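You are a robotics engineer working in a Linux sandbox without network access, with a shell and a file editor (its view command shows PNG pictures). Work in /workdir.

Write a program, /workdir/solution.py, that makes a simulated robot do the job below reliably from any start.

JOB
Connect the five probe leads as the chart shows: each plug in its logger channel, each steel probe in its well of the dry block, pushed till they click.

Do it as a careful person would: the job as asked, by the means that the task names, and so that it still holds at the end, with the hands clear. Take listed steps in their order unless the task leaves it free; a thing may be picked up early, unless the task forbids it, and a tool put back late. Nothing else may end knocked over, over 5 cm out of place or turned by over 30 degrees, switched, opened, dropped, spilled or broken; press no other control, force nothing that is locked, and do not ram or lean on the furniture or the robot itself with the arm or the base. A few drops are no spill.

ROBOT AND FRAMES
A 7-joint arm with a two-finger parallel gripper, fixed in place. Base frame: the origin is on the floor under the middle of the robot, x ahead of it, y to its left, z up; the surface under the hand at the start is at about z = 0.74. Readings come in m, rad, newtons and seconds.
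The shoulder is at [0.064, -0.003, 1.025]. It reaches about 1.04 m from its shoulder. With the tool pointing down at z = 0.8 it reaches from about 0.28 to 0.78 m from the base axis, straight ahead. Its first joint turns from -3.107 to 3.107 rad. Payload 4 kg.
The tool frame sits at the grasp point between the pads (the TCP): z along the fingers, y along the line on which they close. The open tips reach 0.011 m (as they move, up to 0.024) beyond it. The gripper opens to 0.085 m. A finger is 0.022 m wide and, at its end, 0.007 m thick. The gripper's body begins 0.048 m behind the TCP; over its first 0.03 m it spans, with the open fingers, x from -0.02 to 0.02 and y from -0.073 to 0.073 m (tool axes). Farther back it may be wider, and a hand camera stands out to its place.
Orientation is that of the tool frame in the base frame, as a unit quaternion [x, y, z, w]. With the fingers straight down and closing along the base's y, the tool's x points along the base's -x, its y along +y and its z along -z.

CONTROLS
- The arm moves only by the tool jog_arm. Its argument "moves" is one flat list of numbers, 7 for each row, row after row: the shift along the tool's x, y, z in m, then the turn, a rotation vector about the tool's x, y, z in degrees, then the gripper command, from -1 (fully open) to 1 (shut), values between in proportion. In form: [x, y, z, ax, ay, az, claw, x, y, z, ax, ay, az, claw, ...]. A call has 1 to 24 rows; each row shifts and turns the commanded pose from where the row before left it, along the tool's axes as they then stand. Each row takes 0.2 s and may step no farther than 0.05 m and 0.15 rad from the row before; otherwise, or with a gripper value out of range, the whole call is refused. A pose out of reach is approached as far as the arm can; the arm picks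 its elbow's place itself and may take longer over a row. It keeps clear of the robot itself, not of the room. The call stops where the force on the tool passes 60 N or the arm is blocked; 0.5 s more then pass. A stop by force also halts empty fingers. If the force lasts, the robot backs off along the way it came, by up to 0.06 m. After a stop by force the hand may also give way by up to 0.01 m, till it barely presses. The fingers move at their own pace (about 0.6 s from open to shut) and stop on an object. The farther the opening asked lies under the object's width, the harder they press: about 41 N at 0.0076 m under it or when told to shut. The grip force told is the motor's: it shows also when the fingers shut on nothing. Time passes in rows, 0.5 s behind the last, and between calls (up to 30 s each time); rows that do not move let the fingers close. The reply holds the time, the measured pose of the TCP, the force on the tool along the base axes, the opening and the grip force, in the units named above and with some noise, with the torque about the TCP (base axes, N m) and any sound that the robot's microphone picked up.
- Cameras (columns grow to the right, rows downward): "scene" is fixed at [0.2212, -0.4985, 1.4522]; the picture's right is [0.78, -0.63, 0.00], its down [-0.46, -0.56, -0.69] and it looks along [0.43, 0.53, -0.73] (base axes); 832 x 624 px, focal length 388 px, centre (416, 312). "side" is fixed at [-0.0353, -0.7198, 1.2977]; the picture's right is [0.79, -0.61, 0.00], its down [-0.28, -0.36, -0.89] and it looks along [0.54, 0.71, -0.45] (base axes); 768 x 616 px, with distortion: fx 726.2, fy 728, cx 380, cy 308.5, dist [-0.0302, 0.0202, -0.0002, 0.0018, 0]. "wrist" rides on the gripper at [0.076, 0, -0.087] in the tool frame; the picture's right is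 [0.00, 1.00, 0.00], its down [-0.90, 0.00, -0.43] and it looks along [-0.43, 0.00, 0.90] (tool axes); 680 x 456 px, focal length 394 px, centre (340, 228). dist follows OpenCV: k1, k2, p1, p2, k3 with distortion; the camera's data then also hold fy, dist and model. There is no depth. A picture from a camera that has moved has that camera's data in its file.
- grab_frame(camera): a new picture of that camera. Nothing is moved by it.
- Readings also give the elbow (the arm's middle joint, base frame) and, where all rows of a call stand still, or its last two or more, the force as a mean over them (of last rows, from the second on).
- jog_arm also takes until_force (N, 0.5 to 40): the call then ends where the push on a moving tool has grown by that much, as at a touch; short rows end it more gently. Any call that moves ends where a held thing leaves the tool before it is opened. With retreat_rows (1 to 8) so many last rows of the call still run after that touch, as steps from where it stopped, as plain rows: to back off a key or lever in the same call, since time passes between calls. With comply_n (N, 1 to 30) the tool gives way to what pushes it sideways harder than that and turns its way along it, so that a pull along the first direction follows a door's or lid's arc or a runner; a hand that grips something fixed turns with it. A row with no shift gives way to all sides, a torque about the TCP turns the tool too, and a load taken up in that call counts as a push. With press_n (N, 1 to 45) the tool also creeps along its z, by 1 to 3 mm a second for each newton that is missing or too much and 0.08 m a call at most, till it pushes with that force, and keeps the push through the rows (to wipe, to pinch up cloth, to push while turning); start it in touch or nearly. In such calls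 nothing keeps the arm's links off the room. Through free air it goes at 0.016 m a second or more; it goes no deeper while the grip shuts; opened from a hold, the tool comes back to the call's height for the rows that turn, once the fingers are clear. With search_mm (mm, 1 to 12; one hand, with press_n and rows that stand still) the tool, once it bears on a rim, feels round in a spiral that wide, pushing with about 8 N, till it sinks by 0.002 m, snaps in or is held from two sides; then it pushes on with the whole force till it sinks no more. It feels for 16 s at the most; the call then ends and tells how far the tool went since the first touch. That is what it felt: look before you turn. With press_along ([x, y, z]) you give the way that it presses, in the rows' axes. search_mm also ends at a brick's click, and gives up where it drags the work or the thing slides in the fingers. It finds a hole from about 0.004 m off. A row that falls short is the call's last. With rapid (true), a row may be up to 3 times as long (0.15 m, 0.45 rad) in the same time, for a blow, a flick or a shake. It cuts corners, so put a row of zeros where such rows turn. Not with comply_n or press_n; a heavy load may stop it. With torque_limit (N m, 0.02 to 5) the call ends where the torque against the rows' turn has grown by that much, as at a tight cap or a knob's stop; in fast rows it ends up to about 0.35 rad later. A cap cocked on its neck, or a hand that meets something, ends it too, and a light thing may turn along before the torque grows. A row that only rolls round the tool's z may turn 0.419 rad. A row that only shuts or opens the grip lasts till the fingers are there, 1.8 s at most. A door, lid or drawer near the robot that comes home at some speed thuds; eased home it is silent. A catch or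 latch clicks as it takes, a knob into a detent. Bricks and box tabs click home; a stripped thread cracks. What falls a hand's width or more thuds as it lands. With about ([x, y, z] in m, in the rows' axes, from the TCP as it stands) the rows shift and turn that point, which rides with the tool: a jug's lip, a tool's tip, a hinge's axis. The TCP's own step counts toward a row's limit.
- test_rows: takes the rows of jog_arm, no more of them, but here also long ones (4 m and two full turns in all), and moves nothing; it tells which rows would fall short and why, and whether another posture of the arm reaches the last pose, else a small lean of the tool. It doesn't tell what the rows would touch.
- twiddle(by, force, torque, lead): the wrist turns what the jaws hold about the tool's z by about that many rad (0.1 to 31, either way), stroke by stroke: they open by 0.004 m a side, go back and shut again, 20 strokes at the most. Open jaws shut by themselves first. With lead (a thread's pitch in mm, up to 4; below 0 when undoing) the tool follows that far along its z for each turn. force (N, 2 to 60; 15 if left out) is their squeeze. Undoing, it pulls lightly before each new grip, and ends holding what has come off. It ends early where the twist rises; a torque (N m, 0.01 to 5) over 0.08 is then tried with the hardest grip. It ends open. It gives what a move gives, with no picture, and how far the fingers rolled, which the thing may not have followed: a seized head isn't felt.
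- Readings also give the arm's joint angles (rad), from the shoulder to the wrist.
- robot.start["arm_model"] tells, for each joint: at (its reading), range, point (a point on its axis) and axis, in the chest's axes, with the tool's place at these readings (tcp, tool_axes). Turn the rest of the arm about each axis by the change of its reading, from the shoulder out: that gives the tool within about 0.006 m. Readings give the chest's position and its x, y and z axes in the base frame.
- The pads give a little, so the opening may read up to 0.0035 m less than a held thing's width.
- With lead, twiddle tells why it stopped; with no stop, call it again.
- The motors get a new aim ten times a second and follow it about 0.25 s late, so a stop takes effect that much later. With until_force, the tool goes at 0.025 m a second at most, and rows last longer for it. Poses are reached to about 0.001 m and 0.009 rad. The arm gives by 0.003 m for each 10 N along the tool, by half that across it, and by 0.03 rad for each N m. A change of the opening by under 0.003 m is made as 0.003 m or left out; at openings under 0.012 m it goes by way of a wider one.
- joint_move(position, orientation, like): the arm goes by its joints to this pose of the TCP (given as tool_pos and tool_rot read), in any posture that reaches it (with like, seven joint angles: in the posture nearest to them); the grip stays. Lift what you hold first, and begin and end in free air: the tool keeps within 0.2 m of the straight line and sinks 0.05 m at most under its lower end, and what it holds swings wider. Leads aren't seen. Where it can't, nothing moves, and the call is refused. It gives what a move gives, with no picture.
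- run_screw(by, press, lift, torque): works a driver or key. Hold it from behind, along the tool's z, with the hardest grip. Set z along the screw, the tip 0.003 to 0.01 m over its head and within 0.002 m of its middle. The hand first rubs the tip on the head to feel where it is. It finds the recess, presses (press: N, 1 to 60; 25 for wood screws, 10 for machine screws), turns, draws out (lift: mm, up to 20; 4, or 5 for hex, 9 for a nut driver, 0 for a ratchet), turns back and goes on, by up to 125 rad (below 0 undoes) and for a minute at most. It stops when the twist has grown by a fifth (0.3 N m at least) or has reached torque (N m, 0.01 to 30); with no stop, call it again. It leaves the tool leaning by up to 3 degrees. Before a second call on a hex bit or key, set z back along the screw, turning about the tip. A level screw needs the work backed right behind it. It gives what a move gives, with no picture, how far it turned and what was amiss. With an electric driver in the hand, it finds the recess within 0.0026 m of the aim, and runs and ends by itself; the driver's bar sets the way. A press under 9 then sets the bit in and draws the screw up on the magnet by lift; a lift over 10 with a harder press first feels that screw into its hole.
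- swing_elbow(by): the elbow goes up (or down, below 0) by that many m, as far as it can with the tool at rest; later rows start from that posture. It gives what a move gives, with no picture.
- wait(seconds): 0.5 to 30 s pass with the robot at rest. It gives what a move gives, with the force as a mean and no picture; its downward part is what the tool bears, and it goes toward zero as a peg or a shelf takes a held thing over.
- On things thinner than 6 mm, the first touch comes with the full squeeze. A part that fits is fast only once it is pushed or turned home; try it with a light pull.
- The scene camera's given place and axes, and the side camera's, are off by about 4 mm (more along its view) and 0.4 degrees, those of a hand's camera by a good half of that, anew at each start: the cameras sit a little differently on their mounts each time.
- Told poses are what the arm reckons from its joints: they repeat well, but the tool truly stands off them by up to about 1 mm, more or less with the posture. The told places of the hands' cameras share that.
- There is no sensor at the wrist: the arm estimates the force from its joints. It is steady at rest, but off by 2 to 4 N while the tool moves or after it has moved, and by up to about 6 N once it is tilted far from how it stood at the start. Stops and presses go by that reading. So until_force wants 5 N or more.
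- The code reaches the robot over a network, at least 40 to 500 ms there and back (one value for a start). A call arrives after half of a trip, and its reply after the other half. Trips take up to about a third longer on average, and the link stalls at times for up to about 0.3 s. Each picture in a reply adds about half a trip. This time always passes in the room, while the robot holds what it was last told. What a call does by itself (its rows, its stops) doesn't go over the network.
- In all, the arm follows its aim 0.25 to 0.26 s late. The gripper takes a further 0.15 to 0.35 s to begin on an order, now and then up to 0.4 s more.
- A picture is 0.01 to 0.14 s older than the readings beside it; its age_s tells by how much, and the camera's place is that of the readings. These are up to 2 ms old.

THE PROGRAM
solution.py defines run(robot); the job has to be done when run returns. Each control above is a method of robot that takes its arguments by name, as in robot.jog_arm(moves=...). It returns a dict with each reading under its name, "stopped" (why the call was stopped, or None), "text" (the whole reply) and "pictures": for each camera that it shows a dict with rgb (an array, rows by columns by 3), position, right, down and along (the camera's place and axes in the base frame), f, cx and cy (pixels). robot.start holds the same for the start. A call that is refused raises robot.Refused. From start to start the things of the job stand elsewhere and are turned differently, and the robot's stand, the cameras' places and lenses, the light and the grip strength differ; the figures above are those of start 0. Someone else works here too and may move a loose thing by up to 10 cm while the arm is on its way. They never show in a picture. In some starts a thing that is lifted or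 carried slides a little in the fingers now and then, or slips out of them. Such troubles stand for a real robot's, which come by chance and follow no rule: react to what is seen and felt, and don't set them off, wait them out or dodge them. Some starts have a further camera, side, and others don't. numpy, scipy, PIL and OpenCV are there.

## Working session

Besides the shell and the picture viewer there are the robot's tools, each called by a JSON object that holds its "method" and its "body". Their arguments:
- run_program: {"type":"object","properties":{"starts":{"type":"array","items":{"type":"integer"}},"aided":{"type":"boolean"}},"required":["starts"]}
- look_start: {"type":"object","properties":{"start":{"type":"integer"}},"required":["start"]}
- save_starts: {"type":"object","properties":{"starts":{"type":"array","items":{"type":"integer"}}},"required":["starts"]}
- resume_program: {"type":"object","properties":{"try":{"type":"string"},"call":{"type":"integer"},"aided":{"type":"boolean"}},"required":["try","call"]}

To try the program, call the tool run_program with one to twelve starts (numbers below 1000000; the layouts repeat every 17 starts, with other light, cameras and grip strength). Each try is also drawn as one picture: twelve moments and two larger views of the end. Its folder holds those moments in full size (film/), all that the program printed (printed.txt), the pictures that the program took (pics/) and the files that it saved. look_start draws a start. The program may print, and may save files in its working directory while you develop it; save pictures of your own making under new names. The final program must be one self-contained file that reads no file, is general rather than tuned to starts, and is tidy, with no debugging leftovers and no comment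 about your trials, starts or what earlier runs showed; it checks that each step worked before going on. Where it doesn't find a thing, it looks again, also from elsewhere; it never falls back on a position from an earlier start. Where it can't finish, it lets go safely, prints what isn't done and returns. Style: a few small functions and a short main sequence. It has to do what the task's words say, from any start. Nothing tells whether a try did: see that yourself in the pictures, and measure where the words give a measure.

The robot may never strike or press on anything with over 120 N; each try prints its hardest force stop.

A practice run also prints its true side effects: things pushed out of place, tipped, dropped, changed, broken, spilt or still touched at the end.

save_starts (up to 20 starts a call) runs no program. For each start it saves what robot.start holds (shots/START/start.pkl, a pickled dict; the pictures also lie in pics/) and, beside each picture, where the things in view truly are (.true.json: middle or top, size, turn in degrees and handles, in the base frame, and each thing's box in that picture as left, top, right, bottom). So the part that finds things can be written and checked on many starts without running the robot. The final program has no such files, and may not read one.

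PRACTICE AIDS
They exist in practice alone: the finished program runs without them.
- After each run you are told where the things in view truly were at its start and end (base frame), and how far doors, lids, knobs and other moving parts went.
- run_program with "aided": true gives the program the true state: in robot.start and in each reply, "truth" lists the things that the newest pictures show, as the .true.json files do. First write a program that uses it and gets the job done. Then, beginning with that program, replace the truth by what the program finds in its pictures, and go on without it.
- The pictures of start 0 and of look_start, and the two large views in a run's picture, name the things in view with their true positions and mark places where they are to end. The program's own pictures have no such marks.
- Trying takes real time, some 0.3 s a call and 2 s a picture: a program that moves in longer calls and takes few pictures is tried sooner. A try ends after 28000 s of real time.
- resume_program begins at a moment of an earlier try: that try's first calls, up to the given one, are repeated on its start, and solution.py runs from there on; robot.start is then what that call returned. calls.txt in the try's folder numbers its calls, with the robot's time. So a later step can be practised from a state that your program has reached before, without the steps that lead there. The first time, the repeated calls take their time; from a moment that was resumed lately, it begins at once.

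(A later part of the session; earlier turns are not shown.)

```bash
cd /workdir; cat src/i_carry.py src/k_main.py
```

```text
# ---------------------------------------------------------------- carrying

def free_spots(arm, bench, colour):
    """Places on the table in front of the boxes, and for each how bad it is for an end of that lead to lie there."""
    def taken_up(view):
        return np.maximum(view.clutter(colour), 0.15 * (1 - view.table_likeness()) * (1 - view.mask(colour)))

    points = grid(bench.at(0, -0.05), left_of(bench.facing), heading(bench.facing), 0.56, 0.2, 0.002)
    others = blur(np.nan_to_num(top_view(bench, bench.views, taken_up, points), nan=0.05), 17)[::5, ::5]
    points = points[::5, ::5]
    radius = flat_distance(points, arm.shoulder)
    behind = np.max([(points - box.middle) @ heading(box.yaw) for box in bench.boxes.values()], axis=0)
    too_far = [0.09 - bench.inside_edge(points), (0.14 - bench.inside_edge(points)) / 3, (behind + 0.01) / 4,
               0.1 - bench.clearance(points + 0.05 * UP), (radius - 0.58) / 2, (0.37 - radius) / 3, bench.aside(points) - 0.44]
    return points.reshape(-1, 3), (50 * others + 40 * np.maximum(too_far, 0).sum(axis=0)).ravel()


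def landing_spot(arm, bench, colour, near, other_end, least_span):
    """Where to lay an end: clear of other things, and well within the cable's length of the lead's other end."""
    points, cost = free_spots(arm, bench, colour)
    span = flat_distance(points, other_end)
    return points[np.argmin(cost + 60 * np.maximum(span - 0.34, 0) + 20 * np.maximum(least_span - span, 0)
                            + flat_distance(points, near))]


def aiming_pose(arm, bench, hold):
    """Above and in front of the socket, from where the camera sees it beside the held end's cable."""
    box, index = bench.boxes[hold.kind], bench.wiring[hold.colour, hold.kind]
    socket = box.socket(index + (0.5 if index < 2 else -0.5))
    tip = socket + (PIN_LENGTH[hold.kind] - 0.04) * heading(box.yaw) + 0.115 * UP
    return arm.wound(hold.pose_for(tip, box.yaw, GRIP_TILT))


def carry_hanging(arm, free_end, spot, goal):
    """Lifts the whole lead off the table, and lays its free end down at the spot on the way to the goal."""
    def over(point):
        yaw = np.clip(goal.yaw, arm.azimuth(point) - 2 * np.pi + 0.6, arm.azimuth(point) - 0.6)
        place = point + HANG_OFFSET * heading(yaw)
        return replace(goal, place=arm.polar(max(flat_distance(place, arm.shoulder), 0.41), arm.azimuth(place), HANG_HEIGHT), yaw=yaw)

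    arm.fly(arm.pose.at_height(TABLE + 0.2), over(free_end), step=0.03, until_force=SNAG_FORCE)
    check_held(arm)
    arm.fly(over(spot), step=0.015, swing=True)
    check_held(arm)
    arm.fly(over(spot).shifted(-0.15 * UP), step=0.015)
    check_held(arm)
    arm.fly(goal, step=0.025)


def carry_tethered(arm, anchor, goal):
    """Goes to the goal in a high bow round the near side of the lead's other end, so that the cable stays off the boxes."""
    def raised(pose):
        rise = np.sqrt(max(0.32 ** 2 - flat_distance(pose.place, anchor) ** 2, 0))
        return pose.at_height(max(anchor[2] + min(rise, 0.23), goal.place[2]))

    def bowed(pose):
        azimuth, radius = arm.azimuth(pose.place), flat_distance(anchor, arm.shoulder)
        bow = np.sqrt(max(0.21 ** 2 - (radius * (azimuth - arm.azimuth(anchor))) ** 2, 0))
        wanted = max(radius - bow, 0.26 + 1.2 * max(azimuth - 1.1, 0))
        if bow and flat_distance(pose.place, arm.shoulder) > wanted:
            pose = replace(pose, place=arm.polar(wanted, azimuth, pose.place[2]))
        return raised(pose)

    arm.fly(raised(arm.pose), *map(bowed, arm.between(arm.pose, goal, 0.025)), goal, step=0.03, until_force=SNAG_FORCE)


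def set_down(arm, bench, grasp, other_end):
    """Lays the held end at a free place, and returns that place.

    It is turned to point away from a seated other end. A loose one would be swept off the table by such a turn.
    """
    spot = landing_spot(arm, bench, grasp.end.colour, arm.pose.place, other_end, 0.15)
    goal = replace(grasp.pose, place=at_height(spot, grasp.pose.place[2] + 0.002), yaw=arm.eased(arm.pose.yaw, spot))
    if len(bench.loose(grasp.end.colour)) == 1:
        goal = arm.wound(replace(goal, yaw=yaw_of(spot - other_end) + grasp.pose.yaw - grasp.end.yaw))
        carry_tethered(arm, other_end, goal.shifted(0.14 * UP))
    else:
        arm.fly(arm.pose.at_height(goal.place[2] + 0.13), goal.shifted(0.13 * UP), step=0.03, until_force=SNAG_FORCE)
    arm.go(goal, step=0.01, until_force=8)
    arm.open_to(GRIP_OPENING)
    return spot
# ---------------------------------------------------------------- the job

def options(arm, bench, views, colour):
    """(cost, grasp, place of the lead's other end) for each loose end of the lead that the views show."""
    seated = [bench.socket(colour, kind) for kind in OTHER if (colour, kind) in bench.seated]
    ends, found = loose_ends(bench, colour, views)[:3], []
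    for rank, end in enumerate(ends):
        grasp = plan_grasp(arm, bench, views, end)
        other_end = (seated + [other.middle for other in ends if other is not end] + [end.middle])[0]
        doubt = 8 * (rank >= 2 - len(seated)) + 8 * ramp(end.quality, 600, 200) + 3 * (len(seated + ends) < 2)
        if grasp:
            found.append((doubt + grasp.cost, grasp, other_end))
    return found


def lateness(bench, end):
    """A lead that is begun comes first, then one that lies before the sockets, then those that no other lies on."""
    if len(bench.loose(end.colour)) == 1:
        return -10
    aside = bench.aside(end.middle)
    return 6 * aside + 7 * ramp(aside, 0.21, 0.28) + min(covering(bench, bench.views, end.colour) / 10, 5)


def choose(arm, bench, laid, failures):
    """The grasp to make next and the place of that lead's other end. A lead that was just laid down comes first."""
    if laid:
        found = options(arm, bench, [look_at(arm, bench, laid[1], TABLE + 0.27)], laid[0])
        if found and min(cost for cost, _, _ in found) < 7:
            return min(found, key=lambda option: option[0])[1:]
    begun = {colour for colour in COLOURS if len(bench.loose(colour)) == 1}
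    for wider in (False, True):
        survey(arm, bench, wider)
        found = [option for colour in COLOURS if bench.loose(colour) for option in options(arm, bench, bench.views, colour)]
        if found and begun <= {grasp.end.colour for cost, grasp, _ in found if cost < 8}:
            break
    if not found:
        raise Mishap("no further end could be found and taken")
    return min(found, key=lambda option: option[0] + lateness(bench, option[1].end) + 3 * failures[option[1].end.colour])[1:]


def connect(arm, bench, grasp, other_end):
    """Takes an end and seats it, or lays it where it can be taken better. Returns where a loose end was laid, if one was."""
    grasp = take(arm, bench, grasp)
    try:
        hold = lift(arm, bench, grasp)
        if not grasp.direct:
            return hold.colour, set_down(arm, bench, grasp, other_end)
        first = len(bench.loose(hold.colour)) == 2
        if first:
            socket, free_end = bench.socket(hold.colour, hold.kind), other_end
            other_end = landing_spot(arm, bench, hold.colour, free_end, socket, 0.24)
            carry_hanging(arm, free_end, other_end, aiming_pose(arm, bench, hold))
        else:
            carry_tethered(arm, other_end, aiming_pose(arm, bench, hold))
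        seat(arm, bench, hold)
    except Snag:
        bench.snags.append(grasp.end.middle)
        raise
    except Mishap:
        if arm.holding:
            set_down(arm, bench, grasp, other_end)
        raise
    for kind in [hold.kind] if first else [hold.kind, OTHER[hold.kind]]:
        inspect(arm, bench, kind)
    return (hold.colour, other_end) if first else None


def connect_all(arm, bench):
    """Seats one end after the other. After a mishap it lets go, looks at both boxes and starts afresh."""
    failures, laid, upset = Counter(), None, False
    for _ in range(45):
        colour = None
        try:
            if upset:
                arm.release()
                arm.take_stance()
                for kind in OTHER:
                    inspect(arm, bench, kind)
            if len(bench.seated) == len(bench.wiring):
                return
            grasp, other_end = choose(arm, bench, laid, failures)
            colour = grasp.end.colour
            laid, upset = connect(arm, bench, grasp, other_end), False
        except Mishap as mishap:
            failures[colour] += 1
            if failures[None] > 3 or failures.total() > 14:
                raise
            print(f"Trying again: {mishap}.")
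            laid, upset = None, True


def run(robot):
    arm, bench = Arm(robot), Bench()
    try:
        arm.take_stance()
        find_boxes(arm, bench)
        study_chart(arm, bench)
        connect_all(arm, bench)
    except (Mishap, robot.Refused) as mishap:
        print(f"Stopped: {mishap}.")
    arm.release()
    arm.go(arm.pose.at_height(max(arm.pose.place[2], CLEAR_HEIGHT)))
    left = [f"{colour} {kind}" for colour in COLOURS for kind in OTHER if not bench.seated.get((colour, kind))]
    print(f"Not connected: {', '.join(left)}." if left else "All five leads are connected.")
```

```bash
cd /workdir; cat lg.sh; cat sumr.sh; W=260 bash lg.sh runs/031_start40 55 82
```

```text
# lg.sh run from to : compact log
awk -v a=${2:-0} -v b=${3:-99999} '$1>=a && $1<=b' $1/log.txt | grep -v -E "loose_ends|survey \[|choose \[|connect \[|take \[|lift \[|measure_hold|labels_agree -> True|look_closely \[|seat \[|aim \[|check_box \[|seating_gap|push_home \[" | sed -E 's/ +/ /g; s/stopped in row ([0-9]+): the force on the tool changed.*/UNTIL row \1/' | cut -c1-${W:-170}
# sumr.sh RUNS : notable events
for D in "$@"; do echo "== $D"; grep -E "!! connect|!! choose|comb \[|press_again \[|draw_out ->|set_down ->|thud|WRONG|box moved|enter -> False|push_home -> False|Traceback|stopped in row.*(passed|blocked)|survey \[ *True" $D/log.txt | sed -E 's/ +/ /g; s/the commanded pose.*//' | cut -c1-${W:-130}; done
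 55 133.8 set_down -> [0.1344 0.5172 0.74 ]
 55 133.8 connect -> [red [0.1344 0.5172 0.74 ]]
 57 139.1 . jog_arm [0.137, 0.5082, 1.0499] [0.5, 1.6, -0.6] ["out of reach, approached as far as the arm can: row 10 (row 10: the arm would meet the robot's body; short by 0.001 m and 0.105 rad)"]
 58 140.2 . jog_arm [0.1371, 0.5083, 1.0501] [-0.5, 0.8, -0.4] ["out of reach, approached as far as the arm can: row 1 (row 1: the arm would meet the robot's body; short by 0.001 m and 0.087 rad)"]
 60 141.9 view 20 P([0.1379 0.5037 1.0112] y-4.44 t-0.00 r0.00) q3,7 1.026 -2.278
 60 141.9 OPT red [(3.0, 1, 1023)]
 60 141.9 choose -> [G(E(red [0.1283 0.5209] y3.66 q1023) P([0.135 0.5247 0.7663] y-2.62 t0.14 r0.00) direct=True c0.00) [0.1283 0.5209 0.747 ]]
 62 145.0 . jog_arm [0.1375, 0.5037, 1.0188] [0.2, 1.8, -0.3] ["out of reach, approached as far as the arm can: row 1 (row 1: the arm would meet the robot's body; short by 0.031 m and 0.0 rad)"]
 63 146.1 . jog_arm [0.1375, 0.5038, 1.0185] [0.3, 1.7, -0.6] ["out of reach, approached as far as the arm can: row 1 (row 1: the arm would meet the robot's body; short by 0.031 m and 0.0 rad)"]
 64 147.2 . jog_arm [0.1375, 0.5038, 1.0185] [0.3, 1.8, -0.5] ["out of reach, approached as far as the arm can: row 1 (row 1: the arm would meet the robot's body; short by 0.032 m and 0.0 rad)"]
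 64 147.2 !! look_closely the arm did not get through (out of reach)
 64 147.2 !! take the arm did not get through (out of reach)
 64 147.2 !! connect the arm did not get through (out of reach)
 66 149.2 . jog_arm [0.1375, 0.5038, 1.0185] [0.3, 1.9, -0.4] ["out of reach, approached as far as the arm can: row 1 (row 1: the arm would meet the robot's body; short by 0.034 m and 0.0 rad)"]
 67 150.5 . jog_arm [0.1375, 0.5038, 1.0185] [0.2, 1.7, -0.4] ["out of reach, approached as far as the arm can: row 1 (row 1: the arm would meet the robot's body; short by 0.034 m and 0.0 rad)"]
 68 151.6 . jog_arm [0.1375, 0.5038, 1.0185] [0.1, 1.7, -0.4] ["out of reach, approached as far as the arm can: row 1 (row 1: the arm would meet the robot's body; short by 0.034 m and 0.0 rad)"]
 70 153.8 . jog_arm [0.1374, 0.5038, 1.0185] [0.2, 1.8, -0.4] ["out of reach, approached as far as the arm can: row 1 (row 1: the arm would meet the robot's body; short by 0.034 m and 0.0 rad)"]
 71 154.8 . jog_arm [0.1375, 0.5038, 1.0185] [0.2, 1.7, -0.3] ["out of reach, approached as far as the arm can: row 1 (row 1: the arm would meet the robot's body; short by 0.034 m and 0.0 rad)"]
 72 155.9 . jog_arm [0.1375, 0.5038, 1.0185] [0.2, 1.8, -0.5] ["out of reach, approached as far as the arm can: row 1 (row 1: the arm would meet the robot's body; short by 0.034 m and 0.0 rad)"]
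 74 158.1 . jog_arm [0.1375, 0.5038, 1.0185] [0.1, 1.7, -0.5] ["out of reach, approached as far as the arm can: row 1 (row 1: the arm would meet the robot's body; short by 0.034 m and 0.0 rad)"]
 75 159.1 . jog_arm [0.1375, 0.5038, 1.0185] [0.1, 1.7, -0.6] ["out of reach, approached as far as the arm can: row 1 (row 1: the arm would meet the robot's body; short by 0.034 m and 0.0 rad)"]
 76 160.2 . jog_arm [0.1375, 0.5038, 1.0185] [0.2, 1.5, -0.5] ["out of reach, approached as far as the arm can: row 1 (row 1: the arm would meet the robot's body; short by 0.034 m and 0.0 rad)"]
 78 162.4 . jog_arm [0.1375, 0.5038, 1.0185] [0.2, 1.6, -0.4] ["out of reach, approached as far as the arm can: row 1 (row 1: the arm would meet the robot's body; short by 0.034 m and 0.0 rad)"]
 79 163.5 . jog_arm [0.1375, 0.5038, 1.0185] [0.3, 1.8, -0.3] ["out of reach, approached as far as the arm can: row 1 (row 1: the arm would meet the robot's body; short by 0.034 m and 0.0 rad)"]
 80 164.6 . jog_arm [0.1375, 0.5038, 1.0185] [0.2, 1.6, -0.5] ["out of reach, approached as far as the arm can: row 1 (row 1: the arm would meet the robot's body; short by 0.034 m and 0.0 rad)"]
 82 166.6 . jog_arm [0.1375, 0.5038, 1.0185] [0.2, 1.6, -0.5] ["out of reach, approached as far as the arm can: row 1 (row 1: the arm would meet the robot's body; short by 0.032 m and 0.0 rad)"]
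```

View /workdir/runs/031_start40/film.png

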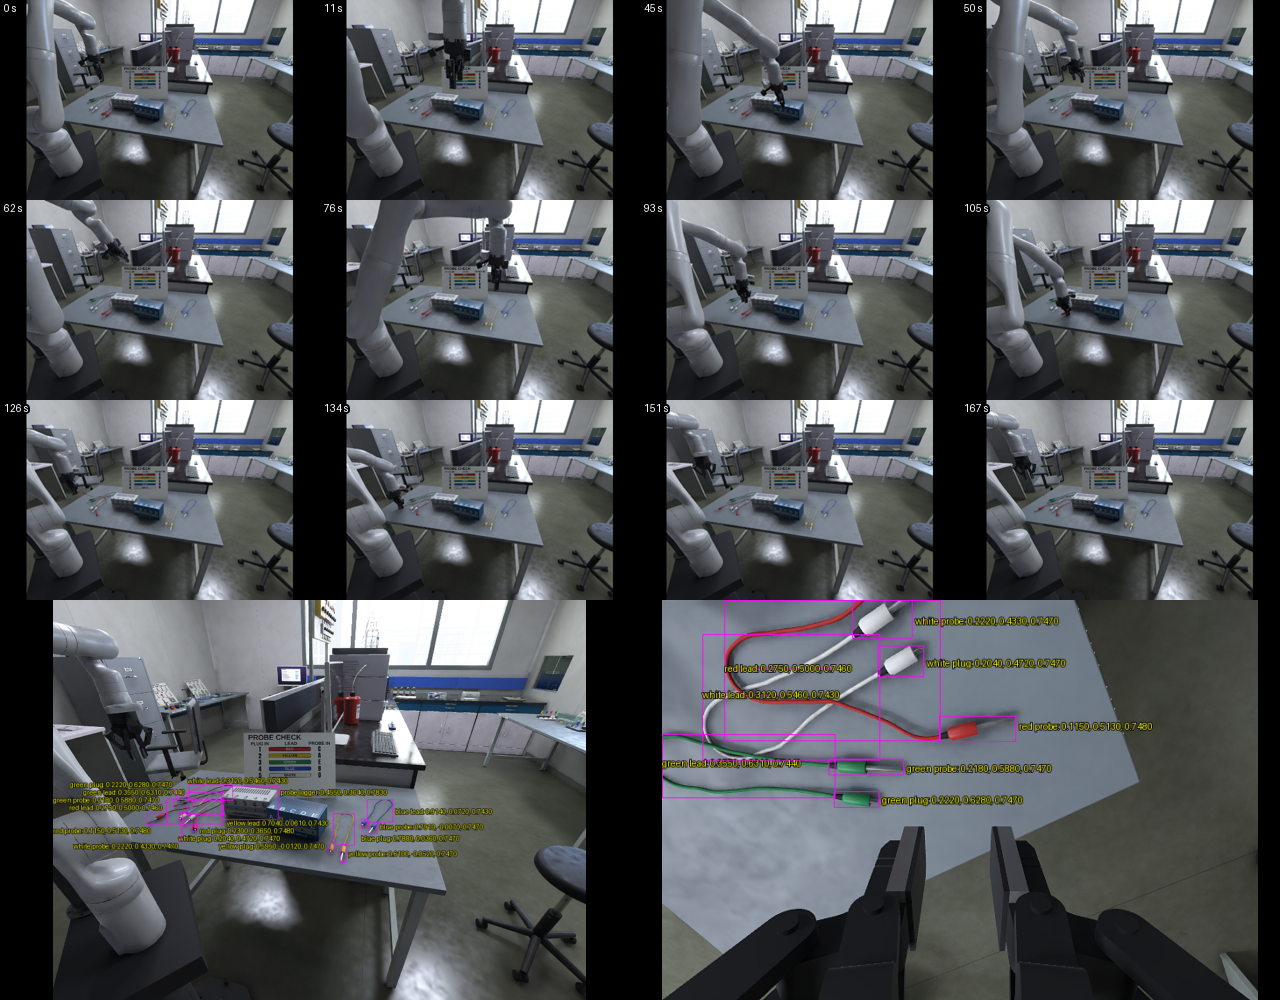

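```bash
cd /workdir; W=260 bash lg.sh runs/031_start40 0 56; sed -n 50,66p runs/031_start40/calls.txt | cut -c1-300; cat dbg.py | head -120
```

```text
 2 3.8 find_boxes [ ]
 4 5.5 view 1 P([0.2 0.3117 1.12 ] y0.71 t-0.05 r-0.03) q3,7 -0.255 2.665
 6 8.6 view 2 P([0.3686 0.1473 1.1196] y-0.00 t-0.06 r-0.03) q3,7 0.061 2.707
 8 11.4 view 3 P([ 0.3905 -0.0851 1.12 ] y-0.70 t-0.05 r-0.02) q3,7 0.372 2.744
 8 11.4 find_box [ [ ] plug]
 8 11.4 find_box -> B(plug [0.4159 0.3287] 45.48)
 8 11.4 find_box [ [ ] probe]
 8 11.4 find_box -> B(probe [0.5129 0.1199] 36.52)
 10 39.0 view 4 P([0.5152 0.1196 0.9903] y-0.14 t0.00 r-0.00) q3,7 0.206 2.822
 13 43.3 view 5 P([0.4566 0.0791 0.9993] y-0.20 t0.09 r-0.00) q3,7 0.194 2.747
 15 45.3 view 6 P([0.4721 0.0916 0.9002] y-0.18 t0.10 r0.00) q3,7 0.201 2.789
 18 50.4 view 7 P([0.418 0.3294 0.9895] y0.34 t0.00 r-0.00) q3,7 -0.003 2.737
 21 54.7 view 8 P([0.3668 0.2752 0.9999] y0.34 t0.10 r-0.00) q3,7 0.017 2.707
 23 56.6 view 9 P([0.3814 0.2917 0.9001] y0.34 t0.10 r0.00) q3,7 -0.005 2.679
 23 56.6 [B(plug [0.4204 0.3286] 45.63) B(probe [0.5167 0.121 ] 36.47)] Lens(mount=array([-0.0047, 0.0004, 0.0025, 0.0013, -0.0025, 0.0004]), table_colour=array([103.9534, 111.4733, 121.4473], dtype=float32))
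 23 56.6 study_chart [ ]
 26 61.5 view 10 P([0.4687 0.3194 1.1202] y0.42 t0.60 r-0.01) q3,7 0.007 2.641
 26 61.5 read_chart -> [Chart(foot=array([0.6379, 0.3702, 0.746 ]), yaw=np.float64(1.0060806453979207)) {('red', 'plug'): 0, ('red', 'probe'): 2, ('yellow', 'plug'): 1, ('yellow', 'probe'): 0, ('green', 'plug'): 2, ('green', 'probe'): 4, ('blue', 'plug'): 3, (
 29 66.0 view 11 P([0.2906 0.5467 1.0497] y0.75 t-0.00 r-0.00) q3,7 -0.171 2.67
 31 68.6 view 12 P([0.1761 0.4023 1.0496] y0.87 t0.00 r0.01) q3,7 -0.248 2.658
 33 72.0 view 13 P([0.3694 0.1571 1.0512] y0.04 t-0.00 r0.00) q3,7 0.073 2.728
 35 75.8 view 14 P([ 0.6042 -0.0642 1.0514] y-0.54 t0.00 r-0.00) q3,7 0.38 2.864
 37 79.0 view 15 P([0.7586 0.0281 1.0501] y-0.36 t0.18 r0.08) q3,7 0.295 2.798
 37 79.0 find_front_edge -> [[0.339 0.1147 0.74 ] 0.7863]
 37 79.0 OPT red [(2.0, 1, 2555), (2.4, 1, 894)]
 37 79.0 OPT yellow [(0.0, 1, 897), (3.3, 0, 774)]
 37 79.0 OPT green [(2.8, 1, 1474), (1.0, 1, 1228)]
 37 79.0 OPT blue [(3.1, 0, 3253), (3.2, 0, 2165)]
 37 79.0 OPT white [(0.0, 1, 790), (0.0, 1, 728)]
 37 79.0 choose -> [G(E(red [0.2916 0.311 ] y3.63 q2555) P([0.2984 0.3146 0.7663] y-2.65 t0.14 r0.00) direct=True c2.05) [0.2732 0.3464 0.747 ]]
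 39 93.0 . SWIVEL [1.429, 0.604, 0.826, 1.831, -0.52, 1.086, 0.113] [0.2986, 0.3148, 0.8757]
 40 93.0 view 16 P([0.2986 0.3148 0.8757] y-2.65 t0.14 r0.00) q3,7 0.826 0.113
 40 93.0 look_closely -> G(E(red [0.2891 0.3096] y3.61 q1766) P([0.2949 0.3092 0.768 ] y-2.67 t0.00 r0.00) direct=False c5.78)
 46 105.1 take -> G(E(red [0.2891 0.3096] y3.61 q1766) P([0.2943 0.3092 0.7685] y-2.67 t-0.00 r-0.00) direct=False c5.78)
 48 107.2 view 17 P([0.2946 0.3092 0.7985] y-2.67 t-0.00 r-0.00) q3,7 0.719 0.244
 50 109.8 view 18 P([0.2942 0.3091 0.8278] y-2.67 t-0.00 r-0.00) q3,7 0.777 0.176
 52 113.0 view 19 P([0.2945 0.3098 0.869 ] y-2.67 t-0.00 r-0.00) q3,7 0.841 0.089
 52 113.0 long_pin_edges -> 0.1368344
 52 113.0 long_pin_edges -> 0.15
 52 113.0 long_pin_edges -> 0.15
 52 113.0 lift -> H(red probe [-0.0195 -0. 0.0215] t-0.003)
 52 113.0 set_down [ G(E(red [0.2891 0.3096] y3.61 q1766) P([0.2943 0.3092 0.7685] y-2.67 t-0.00 r-0.00) direct=False c5.78) [0.2732 0.3464 0.747 ]]
 52 113.0 landing_spot -> [0.1344 0.5172 0.74 ]
 55 133.8 set_down -> [0.1344 0.5172 0.74 ]
 55 133.8 connect -> [red [0.1344 0.5172 0.74 ]]
50 110.2 s grab_frame
51 113.0 s jog_arm
52 113.4 s grab_frame
53 126.3 s jog_arm
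54 132.4 s jog_arm
55 133.8 s jog_arm
56 136.2 s jog_arm
57 139.1 s jog_arm
58 140.2 s jog_arm
59 141.9 s jog_arm
60 142.2 s grab_frame
61 143.9 s jog_arm
62 145.0 s jog_arm
63 146.1 s jog_arm
64 147.2 s jog_arm
65 148.2 s jog_arm
66 149.2 s jog_arm
np.set_printoptions(precision=4,suppress=True,linewidth=220)
import pickle,time as _time,traceback,base64
STD=('time','tool_pos','tool_rot','wrist_force','moment','opening','finger_force','joint angles','elbow',"joints allow a turn about the tool's z of",'chest position','chest axes','mean force')
LOG=open('log.txt','w'); G={'calls':0,'pics':0,'depth':0,'t':0,'truth':{},'verbose':None}; VIEWS=[]
def log(*a):
    print(f"{G['calls']:4d} {G['t']:6.1f} "+' '*G['depth']+' '.join(str(x) for x in a),file=LOG,flush=True)
class Spy:
    def __init__(s,r): s.r=r; s.start=r.start; s.Refused=r.Refused
    def __getattr__(s,n):
        f=getattr(s.r,n)
        def g(**k):
            r=f(**k); G['calls']+=1; G['t']=r.get('time',G['t'])
            for t in r.get('truth') or []: G['truth'][t['name']]=t
            if n=='grab_frame': G['pics']+=1
            else:
                extra=[x[:150] for x in r['text'].split('\n') if x.split(':')[0] not in STD]
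                if G['verbose'] is not None:
                    S=G['verbose']; A=np.array([heading(S.yaw),left_of(S.yaw),UP])
                    log('.',(A@(np.array(r['tool_pos'])-S.place)*1000).round(1),'F',(A@r['wrist_force']).round(1),'M',(A@r['moment']).round(2),'op',r['opening'],{a:b for a,b in k.items() if a not in('moves','press_along','about')},extra)
                elif extra: log('.',n,r['tool_pos'],r['wrist_force'],extra)
                q=r['joint angles']
                if abs(q[2])>0.8 and abs(q[2]-G.get('q3',0))>0.3: log('. SWIVEL',q,r['tool_pos'])
                G['q3']=q[2]
            return r
        return g
def short(x):
    if isinstance(x,Pose): return f"P({x.place} y{x.yaw:.2f} t{x.tilt:.2f} r{x.roll:.2f})"
    if isinstance(x,End): return f"E({x.colour} {x.middle[:2]} y{x.yaw:.2f} q{x.quality:.0f})"
    if isinstance(x,Grasp): return f"G({short(x.end)} {short(x.pose)} direct={x.direct} c{x.cost:.2f})"
    if isinstance(x,Hold): return f"H({x.colour} {x.kind} {x.front} t{x.tilt:.3f})"
    if isinstance(x,Box): return f"B({x.takes} {x.middle[:2]} {np.degrees(x.yaw):.2f})"
    if isinstance(x,(Arm,Bench,View)): return ''
    if isinstance(x,(list,tuple)): return '['+' '.join(short(y) for y in x)+']'
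    if isinstance(x,np.ndarray) and x.size>12: return 'arr'
    if isinstance(x,float): return f'{x:.4f}'
    return str(x)
def wrap(name,before=None,after=None,quiet=False):
    if name not in globals(): return
    f=globals()[name]
    def g(*a,**k):
        if not quiet: log(name,short(a)[:260])
        G['depth']+=1
        try:
            if before: before(*a,**k)
            r=f(*a,**k)
            if after: after(r,*a,**k)
        except Mishap as m:
            log('!!',name,m); raise
        finally:
            G['depth']-=1
            if name in('enter','push_home','draw_out'): G['verbose']=None
        if name!='options' and not(name=='cable_in_front' and r<10) and r is not None and short(r).strip('[] '): log(name,'->',short(r)[:400])
        return r
    globals()[name]=g
_view=Arm.view
def view(self,lens):
    v=_view(self,lens); v.n=G['pics']; log('view',G['pics'],short(self.pose),'q3,7',self.reading['joint angles'][2],self.reading['joint angles'][6])
    VIEWS.append(dict(n=G['pics'],call=G['calls'],opening=self.opening,stack=[f.name for f in traceback.extract_stack() if f.name not in('g','view')][-4:],truth=dict(G['truth'])))
    pickle.dump(VIEWS,open('views.pkl','wb')); return v
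Arm.view=view
def scene(arm,tag):
    if SCENES: arm.robot.grab_frame(camera='scene'); log('scene',G['pics'],tag)
def dump(arm,bench):
    st=dict(lens=bench.lens.__dict__,boxes={k:b.__dict__ for k,b in bench.boxes.items()},chart=bench.chart and bench.chart.__dict__,wiring=bench.wiring,edge=bench.edge,seated=bench.seated,misses=bench.misses,shoulder=arm.shoulder,claw=arm.claw,views=[v.n for v in bench.views])
    pickle.dump(st,open(f"state_{G['calls']:04d}.pkl",'wb'))
def true_hold(P,colour):
    c=[(np.linalg.norm(np.array(t['centre'])-P.from_tool(np.array([-0.01,0,0.02]))),k,t) for k,t in G['truth'].items() if k in(colour+' plug',colour+' probe')]
    if not c or min(c,key=lambda x:x[0])[0]>0.04: return None
    _,k,t=min(c,key=lambda x:x[0]); pitch=np.radians(t.get('tilt',90)-90)
    front=np.array(t['centre'])+heading(P.yaw,pitch)*(0.015 if 'plug' in k else 0)
    dy=np.radians(t['yaw']-90)-P.yaw
    return Hold(*k.split(),(front-P.place)@P.axes,P.tilt-pitch),np.degrees((dy+np.pi/2)%np.pi-np.pi/2)
def cmp_hold(P,hold):
    t=true_hold(P,hold.colour)
    if t:
        T,dy=t; L=PIN_LENGTH[hold.kind]
        log('TRUE',T.kind,'WRONG KIND' if T.kind!=hold.kind else '','tip true-est',(Pose(np.zeros(3),0,hold.tilt).axes@(T.point(L,0)-hold.point(L,0))*1000).round(1),'pitch true %.1f est %.1f dyaw %.1f'%(np.degrees(P.tilt-T.tilt),np.degrees(P.tilt-hold.tilt),dy))
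def set_verbose(*a): G['verbose']=[x for x in a if isinstance(x,Pose)][0]
def after_pick(r,arm,bench,*a):
    G['bench']=bench
    if a[0].direct: cmp_hold(arm.pose,r)
def after_measure(r,view,hold): cmp_hold(Pose.of(view.tool_place,view.tool_axes,0),r)
def true_box(kind):
    for k,t in G['truth'].items():
        if k==('logger' if kind=='plug' else 'dry block'): return t
def after_line(home,arm,bench,hold,socket):
    box=bench.boxes[hold.kind]; A=np.array([heading(box.yaw),left_of(box.yaw),UP])
    log('aim-model',(A@(socket-bench.socket(hold.colour,hold.kind))*1000).round(1),'hole-aim',G.get('hole') if G.get('hole') is None else (A@(G['hole']-socket)*1000).round(1))
_find_hole=find_hole
def find_hole(view,place,yaw,reach):
    px=_find_hole(view,place,yaw,reach); w=heading(yaw)
    G['hole']=None if px is None else view.place+view.ray(px)*((place-view.place)@w)/(view.ray(px)@w)
    return px
def after_check(r,arm,bench,takes):
    b=bench.boxes[takes]; o=G.setdefault('box0',{}).get(takes)
    if o and (flat_distance(b.middle,o.middle)>0.002 or abs(b.yaw-o.yaw)>0.01): log('box moved',takes,((b.middle-o.middle)*1000).round(1)[:2],np.degrees(b.yaw-o.yaw).round(2))
    G['box0'][takes]=b
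def after_boxes(r,arm,bench):
    G['box0']=dict(bench.boxes); log(short(list(bench.boxes.values())),bench.lens)
def after_choose(r,arm,bench,*a):
    dump(arm,bench)
SCENES=True
for n in('find_box','study_chart','survey','look_closely','carry_hanging','carry_tethered','set_down','aim'): wrap(n)
for n in('read_chart','find_front_edge','loose_ends','landing_spot'): wrap(n,quiet=True)
wrap('options',quiet=True,after=lambda r,a,b,v,c:log('OPT',c,[(round(float(x[0]),1),int(x[1].direct),int(x[1].end.quality)) for x in r]) )
wrap('find_boxes',after=after_boxes)
wrap('check_box',after=after_check)
wrap('seating_gap',quiet=True,after=lambda r,b,v,c,k:G.setdefault('gaps',{}).update({c[0]+k[1]:r and round(float(r)*1000,1)}))
wrap('choose',after=after_choose)
wrap('take'); wrap('lift',after=after_pick); wrap('long_pin_edges',quiet=True); wrap('press_again'); wrap('labels_agree',quiet=True)
wrap('measure_hold',quiet=True,after=after_measure); wrap('line_up',quiet=True,after=after_line)
wrap('seat',before=lambda arm,*a:scene(arm,'seat'))
wrap('enter',before=set_verbose); wrap('push_home',before=set_verbose)
wrap('draw_out',before=set_verbose); wrap('comb'); wrap('push_from_farther_back')
wrap('cable_in_front',quiet=True)
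wrap('connect')
_run=run
def run(robot):
    t0=_time.time()
    try: _run(Spy(robot))
```

```bash
cd /workdir; cat src/g_bench.py src/h_grasp.py
```

```text
# ---------------------------------------------------------------- looking over the bench

class Bench:
    """What has been found on the table, and for each end that is in its socket whether it has clicked."""

    def __init__(self):
        self.lens = Lens(np.zeros(6), np.ones(3))
        self.boxes, self.chart, self.wiring, self.edge = {}, None, {}, None
        self.seated, self.views, self.misses, self.snags = {}, [], [], []
        self.suspects, self.combings, self.presses = set(), Counter(), Counter()

    @property
    def facing(self):
        return yaw_of(sum(heading(box.yaw) for box in self.boxes.values()))

    def at(self, left, behind, z=TABLE):
        """A place reckoned from the middle between the two rows of sockets."""
        middle = np.mean([box.middle for box in self.boxes.values()], axis=0)
        return at_height(middle + np.multiply.outer(left, left_of(self.facing)) + np.multiply.outer(behind, heading(self.facing)), z)

    def socket(self, colour, kind):
        return self.boxes[kind].socket(self.wiring[colour, kind])

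    def loose(self, colour):
        return [kind for kind in OTHER if (colour, kind) not in self.seated]

    def solids(self):
        return [thing.corners() for thing in (*self.boxes.values(), self.chart)]

    def clearance(self, points):
        return np.min([thing.distance(points) for thing in (*self.boxes.values(), self.chart)], axis=0)

    def inside_edge(self, points):
        place, yaw = self.edge
        return (points - place) @ heading(yaw)

    def aside(self, points):
        return np.abs((points - self.at(0, 0)) @ left_of(self.facing))

    def on_table(self, points):
        return (np.abs(self.inside_edge(points) - 0.28) < 0.3) & (self.aside(points) < 0.65)


def look_at(arm, bench, point, height, yaw=None):
    """A view from that height with the point in the part of the picture above the fingers."""
    yaw = arm.eased(arm.azimuth(point) if yaw is None else yaw, point)
    place = point + heading(yaw) * (CAMERA_PLACE[0] - 0.25 * (height - CAMERA_PLACE[2] - point[2]))
    arm.travel(Pose(arm.polar(max(flat_distance(place, arm.shoulder), 0.28), arm.azimuth(place), height), yaw))
    return arm.view(bench.lens)


def find_box(arm, views, takes):
    """The box that the views show best, or None."""
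    places = [at_height(view.on_level(view.centre - [0, 70], TABLE + BOX_HEIGHT[takes]), SOCKET_Z) for view in views]
    likeness, box = max((find_top(view, Box(takes, place, arm.azimuth(place)), 0.25, 1.2) for view, place in zip(views, places)),
                        key=lambda found: found[0])
    return box if likeness > 0.5 else None


def check_box(arm, bench, takes):
    """Notes where a box stands now; returns a near view of it."""
    for height, left in ((0.25, 0), (0.27, 0.04), (0.4, 0), (0.25, 0), (0.27, -0.04), (0.45, 0.1), (0.25, 0)):
        before = bench.boxes[takes]
        view = look_at(arm, bench, before.middle + left * left_of(before.yaw), TABLE + height, before.yaw)
        likeness, box = find_top(view, before, 0.13, 0.6)
        if likeness > 0.5:
            bench.boxes[takes] = box
            if height < 0.3 and flat_distance(box.middle, before.middle) < 0.02:
                return view
    raise Mishap(f"the box for the {takes}s was lost from sight")


def face_views(arm, bench, box):
    """Views of a box's sockets from in front, at two heights."""
    views = []
    for ahead, height in ((0.07, 0.26), (0.05, 0.16)):
        place = at_height(box.middle - ahead * heading(box.yaw), TABLE + height)
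        (arm.fly if views else arm.travel)(Pose(place, arm.eased(box.yaw, place), 0.1))
        views.append(arm.view(bench.lens))
    return views


def find_boxes(arm, bench):
    """Finds both boxes, and from their sockets how the camera sits on its mount."""
    views = []
    for radius, first in ((0.38, 1.1), (0.55, 1.1), (0.3, 0.75), (0.47, 1.45)):
        views += [look_at(arm, bench, arm.polar(radius, first - turn, TABLE), TABLE + 0.38) for turn in (0, 0.7, 1.4)]
        bench.boxes = {takes: bench.boxes.get(takes) or find_box(arm, views[-3:], takes) for takes in OTHER}
        if all(bench.boxes.values()):
            break
    else:
        raise Mishap("the logger and the dry block were not both found")
    bench.lens.table_colour = table_colour(views)
    for takes in ("probe", "plug"):
        views += [check_box(arm, bench, takes), *face_views(arm, bench, bench.boxes[takes])]
    boxes = list(bench.boxes.values())
    for reach in (0.007, 0.003):
        boxes, bench.lens = adjust(boxes, [sightings(views, box, reach) for box in boxes], views, bench.lens)
        views = [view.use(bench.lens) for view in views]
    bench.boxes = {box.takes: box for box in boxes}


def study_chart(arm, bench):
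    for left, behind, height in ((0, 0.04, 0.38), (0.07, 0.02, 0.38), (-0.07, 0.02, 0.38), (0, 0, 0.33),
                                 (0.14, 0, 0.38), (-0.14, 0, 0.38), (0, -0.06, 0.42), (0, 0.08, 0.42)):
        yaw = min(bench.facing, arm.azimuth(bench.at(left, behind)) - 0.1)
        place = bench.at(left, behind, TABLE + height) + (bench.facing - yaw) * 0.25 * left_of(yaw)
        arm.travel(arm.wound(Pose(place, yaw, 0.62)))
        found = read_chart(arm.view(bench.lens))
        if found:
            bench.chart, bench.wiring = found
            return
    raise Mishap("the chart could not be read")


def top_view(bench, views, image_of, points):
    """The mean, over the views that show each point, of what image_of makes of them; NaN where none does."""
    weights = [view.warp(np.float32(view.clear_of(bench.solids())), points)
               / np.linalg.norm(points - view.place, axis=-1) ** 4 for view in views]
    total = sum(weights)
    return sum(w * view.warp(image_of(view), points) for w, view in zip(weights, views)) / np.where(total, total, np.nan)


def find_front_edge(bench):
    """The line in front of the boxes where the table's colour ends: a place on it and the way inward."""
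    best = (-np.inf, None)
    for yaw in bench.facing + np.radians(np.arange(-20, 21, 2)):
        points = grid(bench.at(0, -0.2), left_of(yaw), heading(yaw), 0.45, 0.15, 0.005)
        likeness = top_view(bench, bench.views, View.table_likeness, points)
        steps = np.nansum(likeness[4:] - likeness[:-4], axis=1)
        best = max(best, (steps.max(), (points[steps.argmax() + 3, 90], yaw)), key=lambda found: found[0])
    return best[1]


def survey(arm, bench, wider=False):
    """Takes new views of the table beside and in front of the boxes."""
    stations = [(0.36, 0.1), (0.33, -0.08), (0, -0.1), (-0.33, -0.08), (-0.36, 0.1)]
    if wider:
        stations = [(0.4, 0.25), (0.5, 0.05), (0.2, 0.1), (0.15, -0.12), (-0.15, -0.12), (-0.2, 0.1), (-0.5, 0.05), (-0.4, 0.25)]
    if (arm.pose.place - bench.at(0, 0)) @ left_of(bench.facing) < 0:
        stations.reverse()
    arm.open_to(0.085)
    bench.views = bench.views * wider + [look_at(arm, bench, bench.at(*station), CLEAR_HEIGHT) for station in stations]
    bench.edge = bench.edge or find_front_edge(bench)


def loose_ends(bench, colour, views):
    """The ends of that lead that lie on the table, the clearest first."""
    groups = []
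    found = [end for view in views for end in find_ends(view, colour, view.clear_of(bench.solids()))]
    for end in sorted(found, key=lambda e: -e.quality):
        group = next((g for g in groups if flat_distance(g[0].middle, end.middle) < 0.013), None)
        if group:
            group.append(end)
        elif bench.on_table(end.middle) and bench.clearance(end.middle) > 0:
            groups.append([end])
    return sorted((replace(g[0], quality=sum(e.quality for e in g)) for g in groups), key=lambda e: -e.quality)
# ---------------------------------------------------------------- taking hold

@dataclass
class Grasp:
    """A way to take an end. It is direct if the end, held so, can go into its socket."""
    end: End
    pose: Pose
    direct: bool
    cost: float


def grip_pose(end, behind, left, turn, tilt, roll, gap):
    """The fingers astride the barrel with their tips that gap above the table, and how far along them the barrel lies."""
    pose = Pose(np.zeros(3), end.yaw + turn, tilt, roll)
    point = end.middle - heading(end.yaw) * (behind - BARREL_LENGTH / 2) + left * left_of(end.yaw)
    depth = (BARREL_RADIUS - gap + pose.from_tool(hand_points(GRIP_OPENING))[:, 2].min()) / pose.axes[2, 2]
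    return replace(pose, place=point - depth * pose.axes[:, 2]), depth


def crowding(bench, views, end):
    """For places back from the barrel's front: the best sideways shift, and how much of the fingers' room is then taken up."""
    points, lefts = end.patch(0.025, 0.03), np.arange(-25, 26)
    others, own = (np.nan_to_num(top_view(bench, views, image_of, points))
                   for image_of in (lambda view: view.clutter(end.colour), lambda view: view.mask(end.colour)))
    taken = np.maximum(others * (np.abs(lefts) > 7), own * (np.abs(lefts) > 12))
    for behind in (20, 25, 11, 4, 31):
        crowded, left = min((taken[33 - behind:58 - behind, np.abs(lefts - left) < 23].sum() / 700 + 0.002 * abs(left), left)
                            for left in range(-3, 4))
        yield behind / 1000, left / 1000, crowded


def plan_grasp(arm, bench, views, end):
    """The best way to take the end, or None. Places where a grasp has failed count against it.

    Where a cable lies beside the end, the fingertips stay above that cable and the end is moved to a free place first.
    """
    hand, found = hand_points(GRIP_OPENING), []
    snags = sum(flat_distance(end.middle, snag) < 0.04 for snag in bench.snags)
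    for (behind, left, crowded), turn, tilt, roll, shallow in product(
            crowding(bench, views, end), (0, np.pi), (GRIP_TILT, 0.25, 0.36, 0.48, 0, -0.15, -0.3, -0.45),
            (0, 0.08, -0.08, 0.16, -0.16, 0.25, -0.25), (False, True)):
        pose, depth = grip_pose(end, behind, left, turn, tilt, roll, 0.004 if shallow else 0.001)
        if depth < (0.0235 if shallow else 0.026) and not arm.strain(pose) and flat_distance(pose.place, arm.shoulder) > 0.18:
            room = bench.clearance(pose.from_tool(hand)).min()
            direct = turn == 0 and tilt >= GRIP_TILT and depth < 0.0225 and GRIP_BEHIND <= behind < 0.03 and not shallow
            missed = sum(2 + 4 * (gap < 0.006) for gap in (flat_distance(pose.place, miss) for miss in bench.misses) if gap < 0.03)
            pinching = 1 + 30 * crowded + 100 * max(crowded - 0.16, 0) if shallow else 130 * crowded + 6 * snags
            cost = (3 * (not direct) + 300 * abs(depth - 0.0195) + 100 * max(0.01 - room, 0) + 100 * abs(behind - GRIP_BEHIND)
                    + pinching + missed)
            found += [Grasp(end, pose, direct, cost)] * int(room > 0.003)
    best = min(found, key=lambda grasp: grasp.cost, default=None)
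    return best and replace(best, pose=arm.wound(best.pose, arm.azimuth(best.pose.place) - np.pi))


def covering(bench, views, colour):
    """How clearly another lead lies across this one: its colour shows in a gap of this one's."""
    shifts = [np.int32(np.round(gap * heading(turn)[:2])) for turn in np.arange(8) * np.pi / 8 for gap in (4, 7, 10)]
    count = 0
    for view in views:
        own, other = view.mask(colour) * view.clear_of(bench.solids()), np.maximum(view.clutter(colour) - view.mask(colour), 0)
        between = np.max([np.minimum(np.roll(own, s, (0, 1)), np.roll(own, -s, (0, 1))) for s in shifts], axis=0)
        count += bench.on_table(view.on_level(np.argwhere(between * other > 0.25)[:, ::-1], TABLE)).sum()
    return count


def look_closely(arm, bench, grasp):
    """The grasp planned anew from a view of the end from just above; from farther ahead if something hides it."""
    ahead = 0
    for _ in range(4):
        arm.travel(grasp.pose.shifted((0.11 + ahead) * UP + ahead * heading(grasp.pose.yaw)))
        view = arm.view(bench.lens)
        ends = find_ends(view, grasp.end.colour, view.clear_of(bench.solids()))
        end = min(ends, key=lambda e: flat_distance(e.middle, grasp.end.middle), default=None)
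        anew = end and flat_distance(end.middle, grasp.end.middle) < 0.03 and plan_grasp(arm, bench, [view], end)
        if not anew and ahead:
            break
        if not anew:
            ahead = 0.03
        elif heading(anew.pose.yaw) @ heading(grasp.pose.yaw) > 0.95 and flat_distance(anew.pose.place, grasp.pose.place) < 0.02:
            return replace(anew, pose=replace(anew.pose, yaw=nearest_turn(anew.pose.yaw, grasp.pose.yaw)))
        else:
            grasp = anew
    bench.misses.append(grasp.pose.place)
    raise Mishap(f"an end of the {grasp.end.colour} lead cannot be taken where it was seen")


def check_held(arm):
    if abs(arm.opening - 2 * BARREL_RADIUS) > 0.002:
        raise Mishap("the fingers do not hold a barrel")


def take(arm, bench, grasp):
    """Closes the fingers on the end where it lies; returns the grasp as it was made."""
    arm.open_to(GRIP_OPENING)
    grasp = look_closely(arm, bench, grasp)
    goal = grasp.pose
    bench.misses.append(goal.place)
    if arm.go(goal.shifted(0.1 * UP), goal.shifted(0.016 * UP), step=0.01, until_force=9):
        arm.settle(goal.shifted(0.016 * UP))
        arm.go(goal, step=0.004, until_force=7)
    if arm.pose.place[2] > goal.place[2] + 0.003:
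        raise Mishap(f"the fingers did not get down to the {grasp.end.colour} lead")
    arm.open_to(0)
    check_held(arm)
    bench.misses.pop()
    return replace(grasp, pose=arm.pose)


def lift(arm, bench, grasp):
    """Lifts the end, makes sure that nothing else comes along, and tells whether it is the plug or the probe."""
    end, taken, views = grasp.end, grasp.pose, []
    for height in (0.03, 0.06, 0.1):
        arm.fly(taken.shifted(height * UP), step=0.01, until_force=SNAG_FORCE)
        views.append(arm.view(bench.lens))
    if all(cable_in_fingers(view, end.colour) for view in views):
        raise Snag(f"another cable was gripped with the {end.colour} lead")
    front = (end.middle + heading(end.yaw) * BARREL_LENGTH / 2 - taken.place) @ taken.axes * [1, 0, 1]
    kinds = bench.loose(end.colour)
    hold = Hold(end.colour, kinds[0], front, taken.tilt)
    long_pin = np.exp(np.mean([np.log(long_pin_edges(view, hold)) for view in views])) > 0.052
    return replace(hold, kind=kinds[-1]) if long_pin else hold
```

```bash
cd /workdir; W=170 bash sumr.sh runs/031_*; grep -h "out of reach" runs/031_start{31,32,33,34,35,36,37,38,39,41,42}/log.txt | cut -c1-220 | head -40
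```

```text
== runs/031_start31
 52 121.0 set_down -> [ 0.4631 -0.134 0.74 ]
 73 164.7 set_down -> [ 0.4631 -0.134 0.74 ]
 94 205.2 set_down -> [ 0.4631 -0.134 0.74 ]
 118 245.6 set_down -> [ 0.4631 -0.134 0.74 ]
 140 286.9 set_down -> [ 0.4631 -0.134 0.74 ]
 160 329.9 set_down -> [ 0.4631 -0.134 0.74 ]
 191 388.3 set_down -> [ 0.4631 -0.134 0.74 ]
 212 433.1 set_down -> [ 0.4631 -0.134 0.74 ]
 230 457.8 . jog_arm [0.4636, -0.134, 0.8983] [0.0, 0.3, 0.7] ['heard: thud', 'stopped in row 3: the held thing left the tool; 
 230 457.8 !! connect the arm did not get through (stopped in row 3: the held thing left the tool; 
 265 522.7 set_down -> [ 0.4634 -0.1337 0.74 ]
 288 560.0 set_down -> [ 0.4634 -0.1337 0.74 ]
 308 598.6 set_down -> [ 0.4753 -0.4036 0.74 ]
 377 716.7 !! connect the fingers did not get down to the blue lead
 405 767.6 !! connect the fingers did not get down to the blue lead
 443 844.1 set_down -> [ 0.4648 -0.4137 0.74 ]
== runs/031_start32
 426 902.7 enter -> False
 428 904.8 draw_out -> True
== runs/031_start33
 56 127.0 set_down -> [0.4342 0.2128 0.74 ]
 155 332.0 box moved plug [0.9 5.1] -2.31
 292 626.5 set_down -> [0.0617 0.5817 0.74 ]
 417 912.8 set_down -> [0.0758 0.5824 0.74 ]
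== runs/031_start34
 65 137.3 set_down -> [0.4848 0.3503 0.74 ]
 98 222.9 enter -> False
 101 226.1 draw_out -> True
 108 233.4 enter -> False
 111 236.6 draw_out -> True
 172 361.0 box moved plug [1. 0.6] -0.58
 512 1034.8 set_down -> [0.3654 0.3471 0.74 ]
== runs/031_start35
 478 944.4 set_down -> [0.1596 0.4997 0.74 ]
== runs/031_start36
 138 276.7 comb [ red probe]
 146 302.1 comb [ yellow probe]
 153 318.7 comb [ blue probe]
 216 440.6 comb [ blue probe]
== runs/031_start37
 217 498.4 set_down -> [0.6453 0.0185 0.74 ]
 291 678.0 set_down -> [0.6332 0.034 0.74 ]
 512 1205.5 set_down -> [0.6406 0.0405 0.74 ]
== runs/031_start38
 219 465.2 set_down -> [0.4307 0.2469 0.74 ]
== runs/031_start39
 158 336.2 set_down -> [ 0.3709 -0.1728 0.74 ]
== runs/031_start40
 55 133.8 set_down -> [0.1344 0.5172 0.74 ]
 64 147.2 !! connect the arm did not get through (out of reach)
== runs/031_start41
 461 992.9 set_down -> [0.1031 0.5101 0.74 ]
== runs/031_start42
 289 551.5 comb [ green probe]
```

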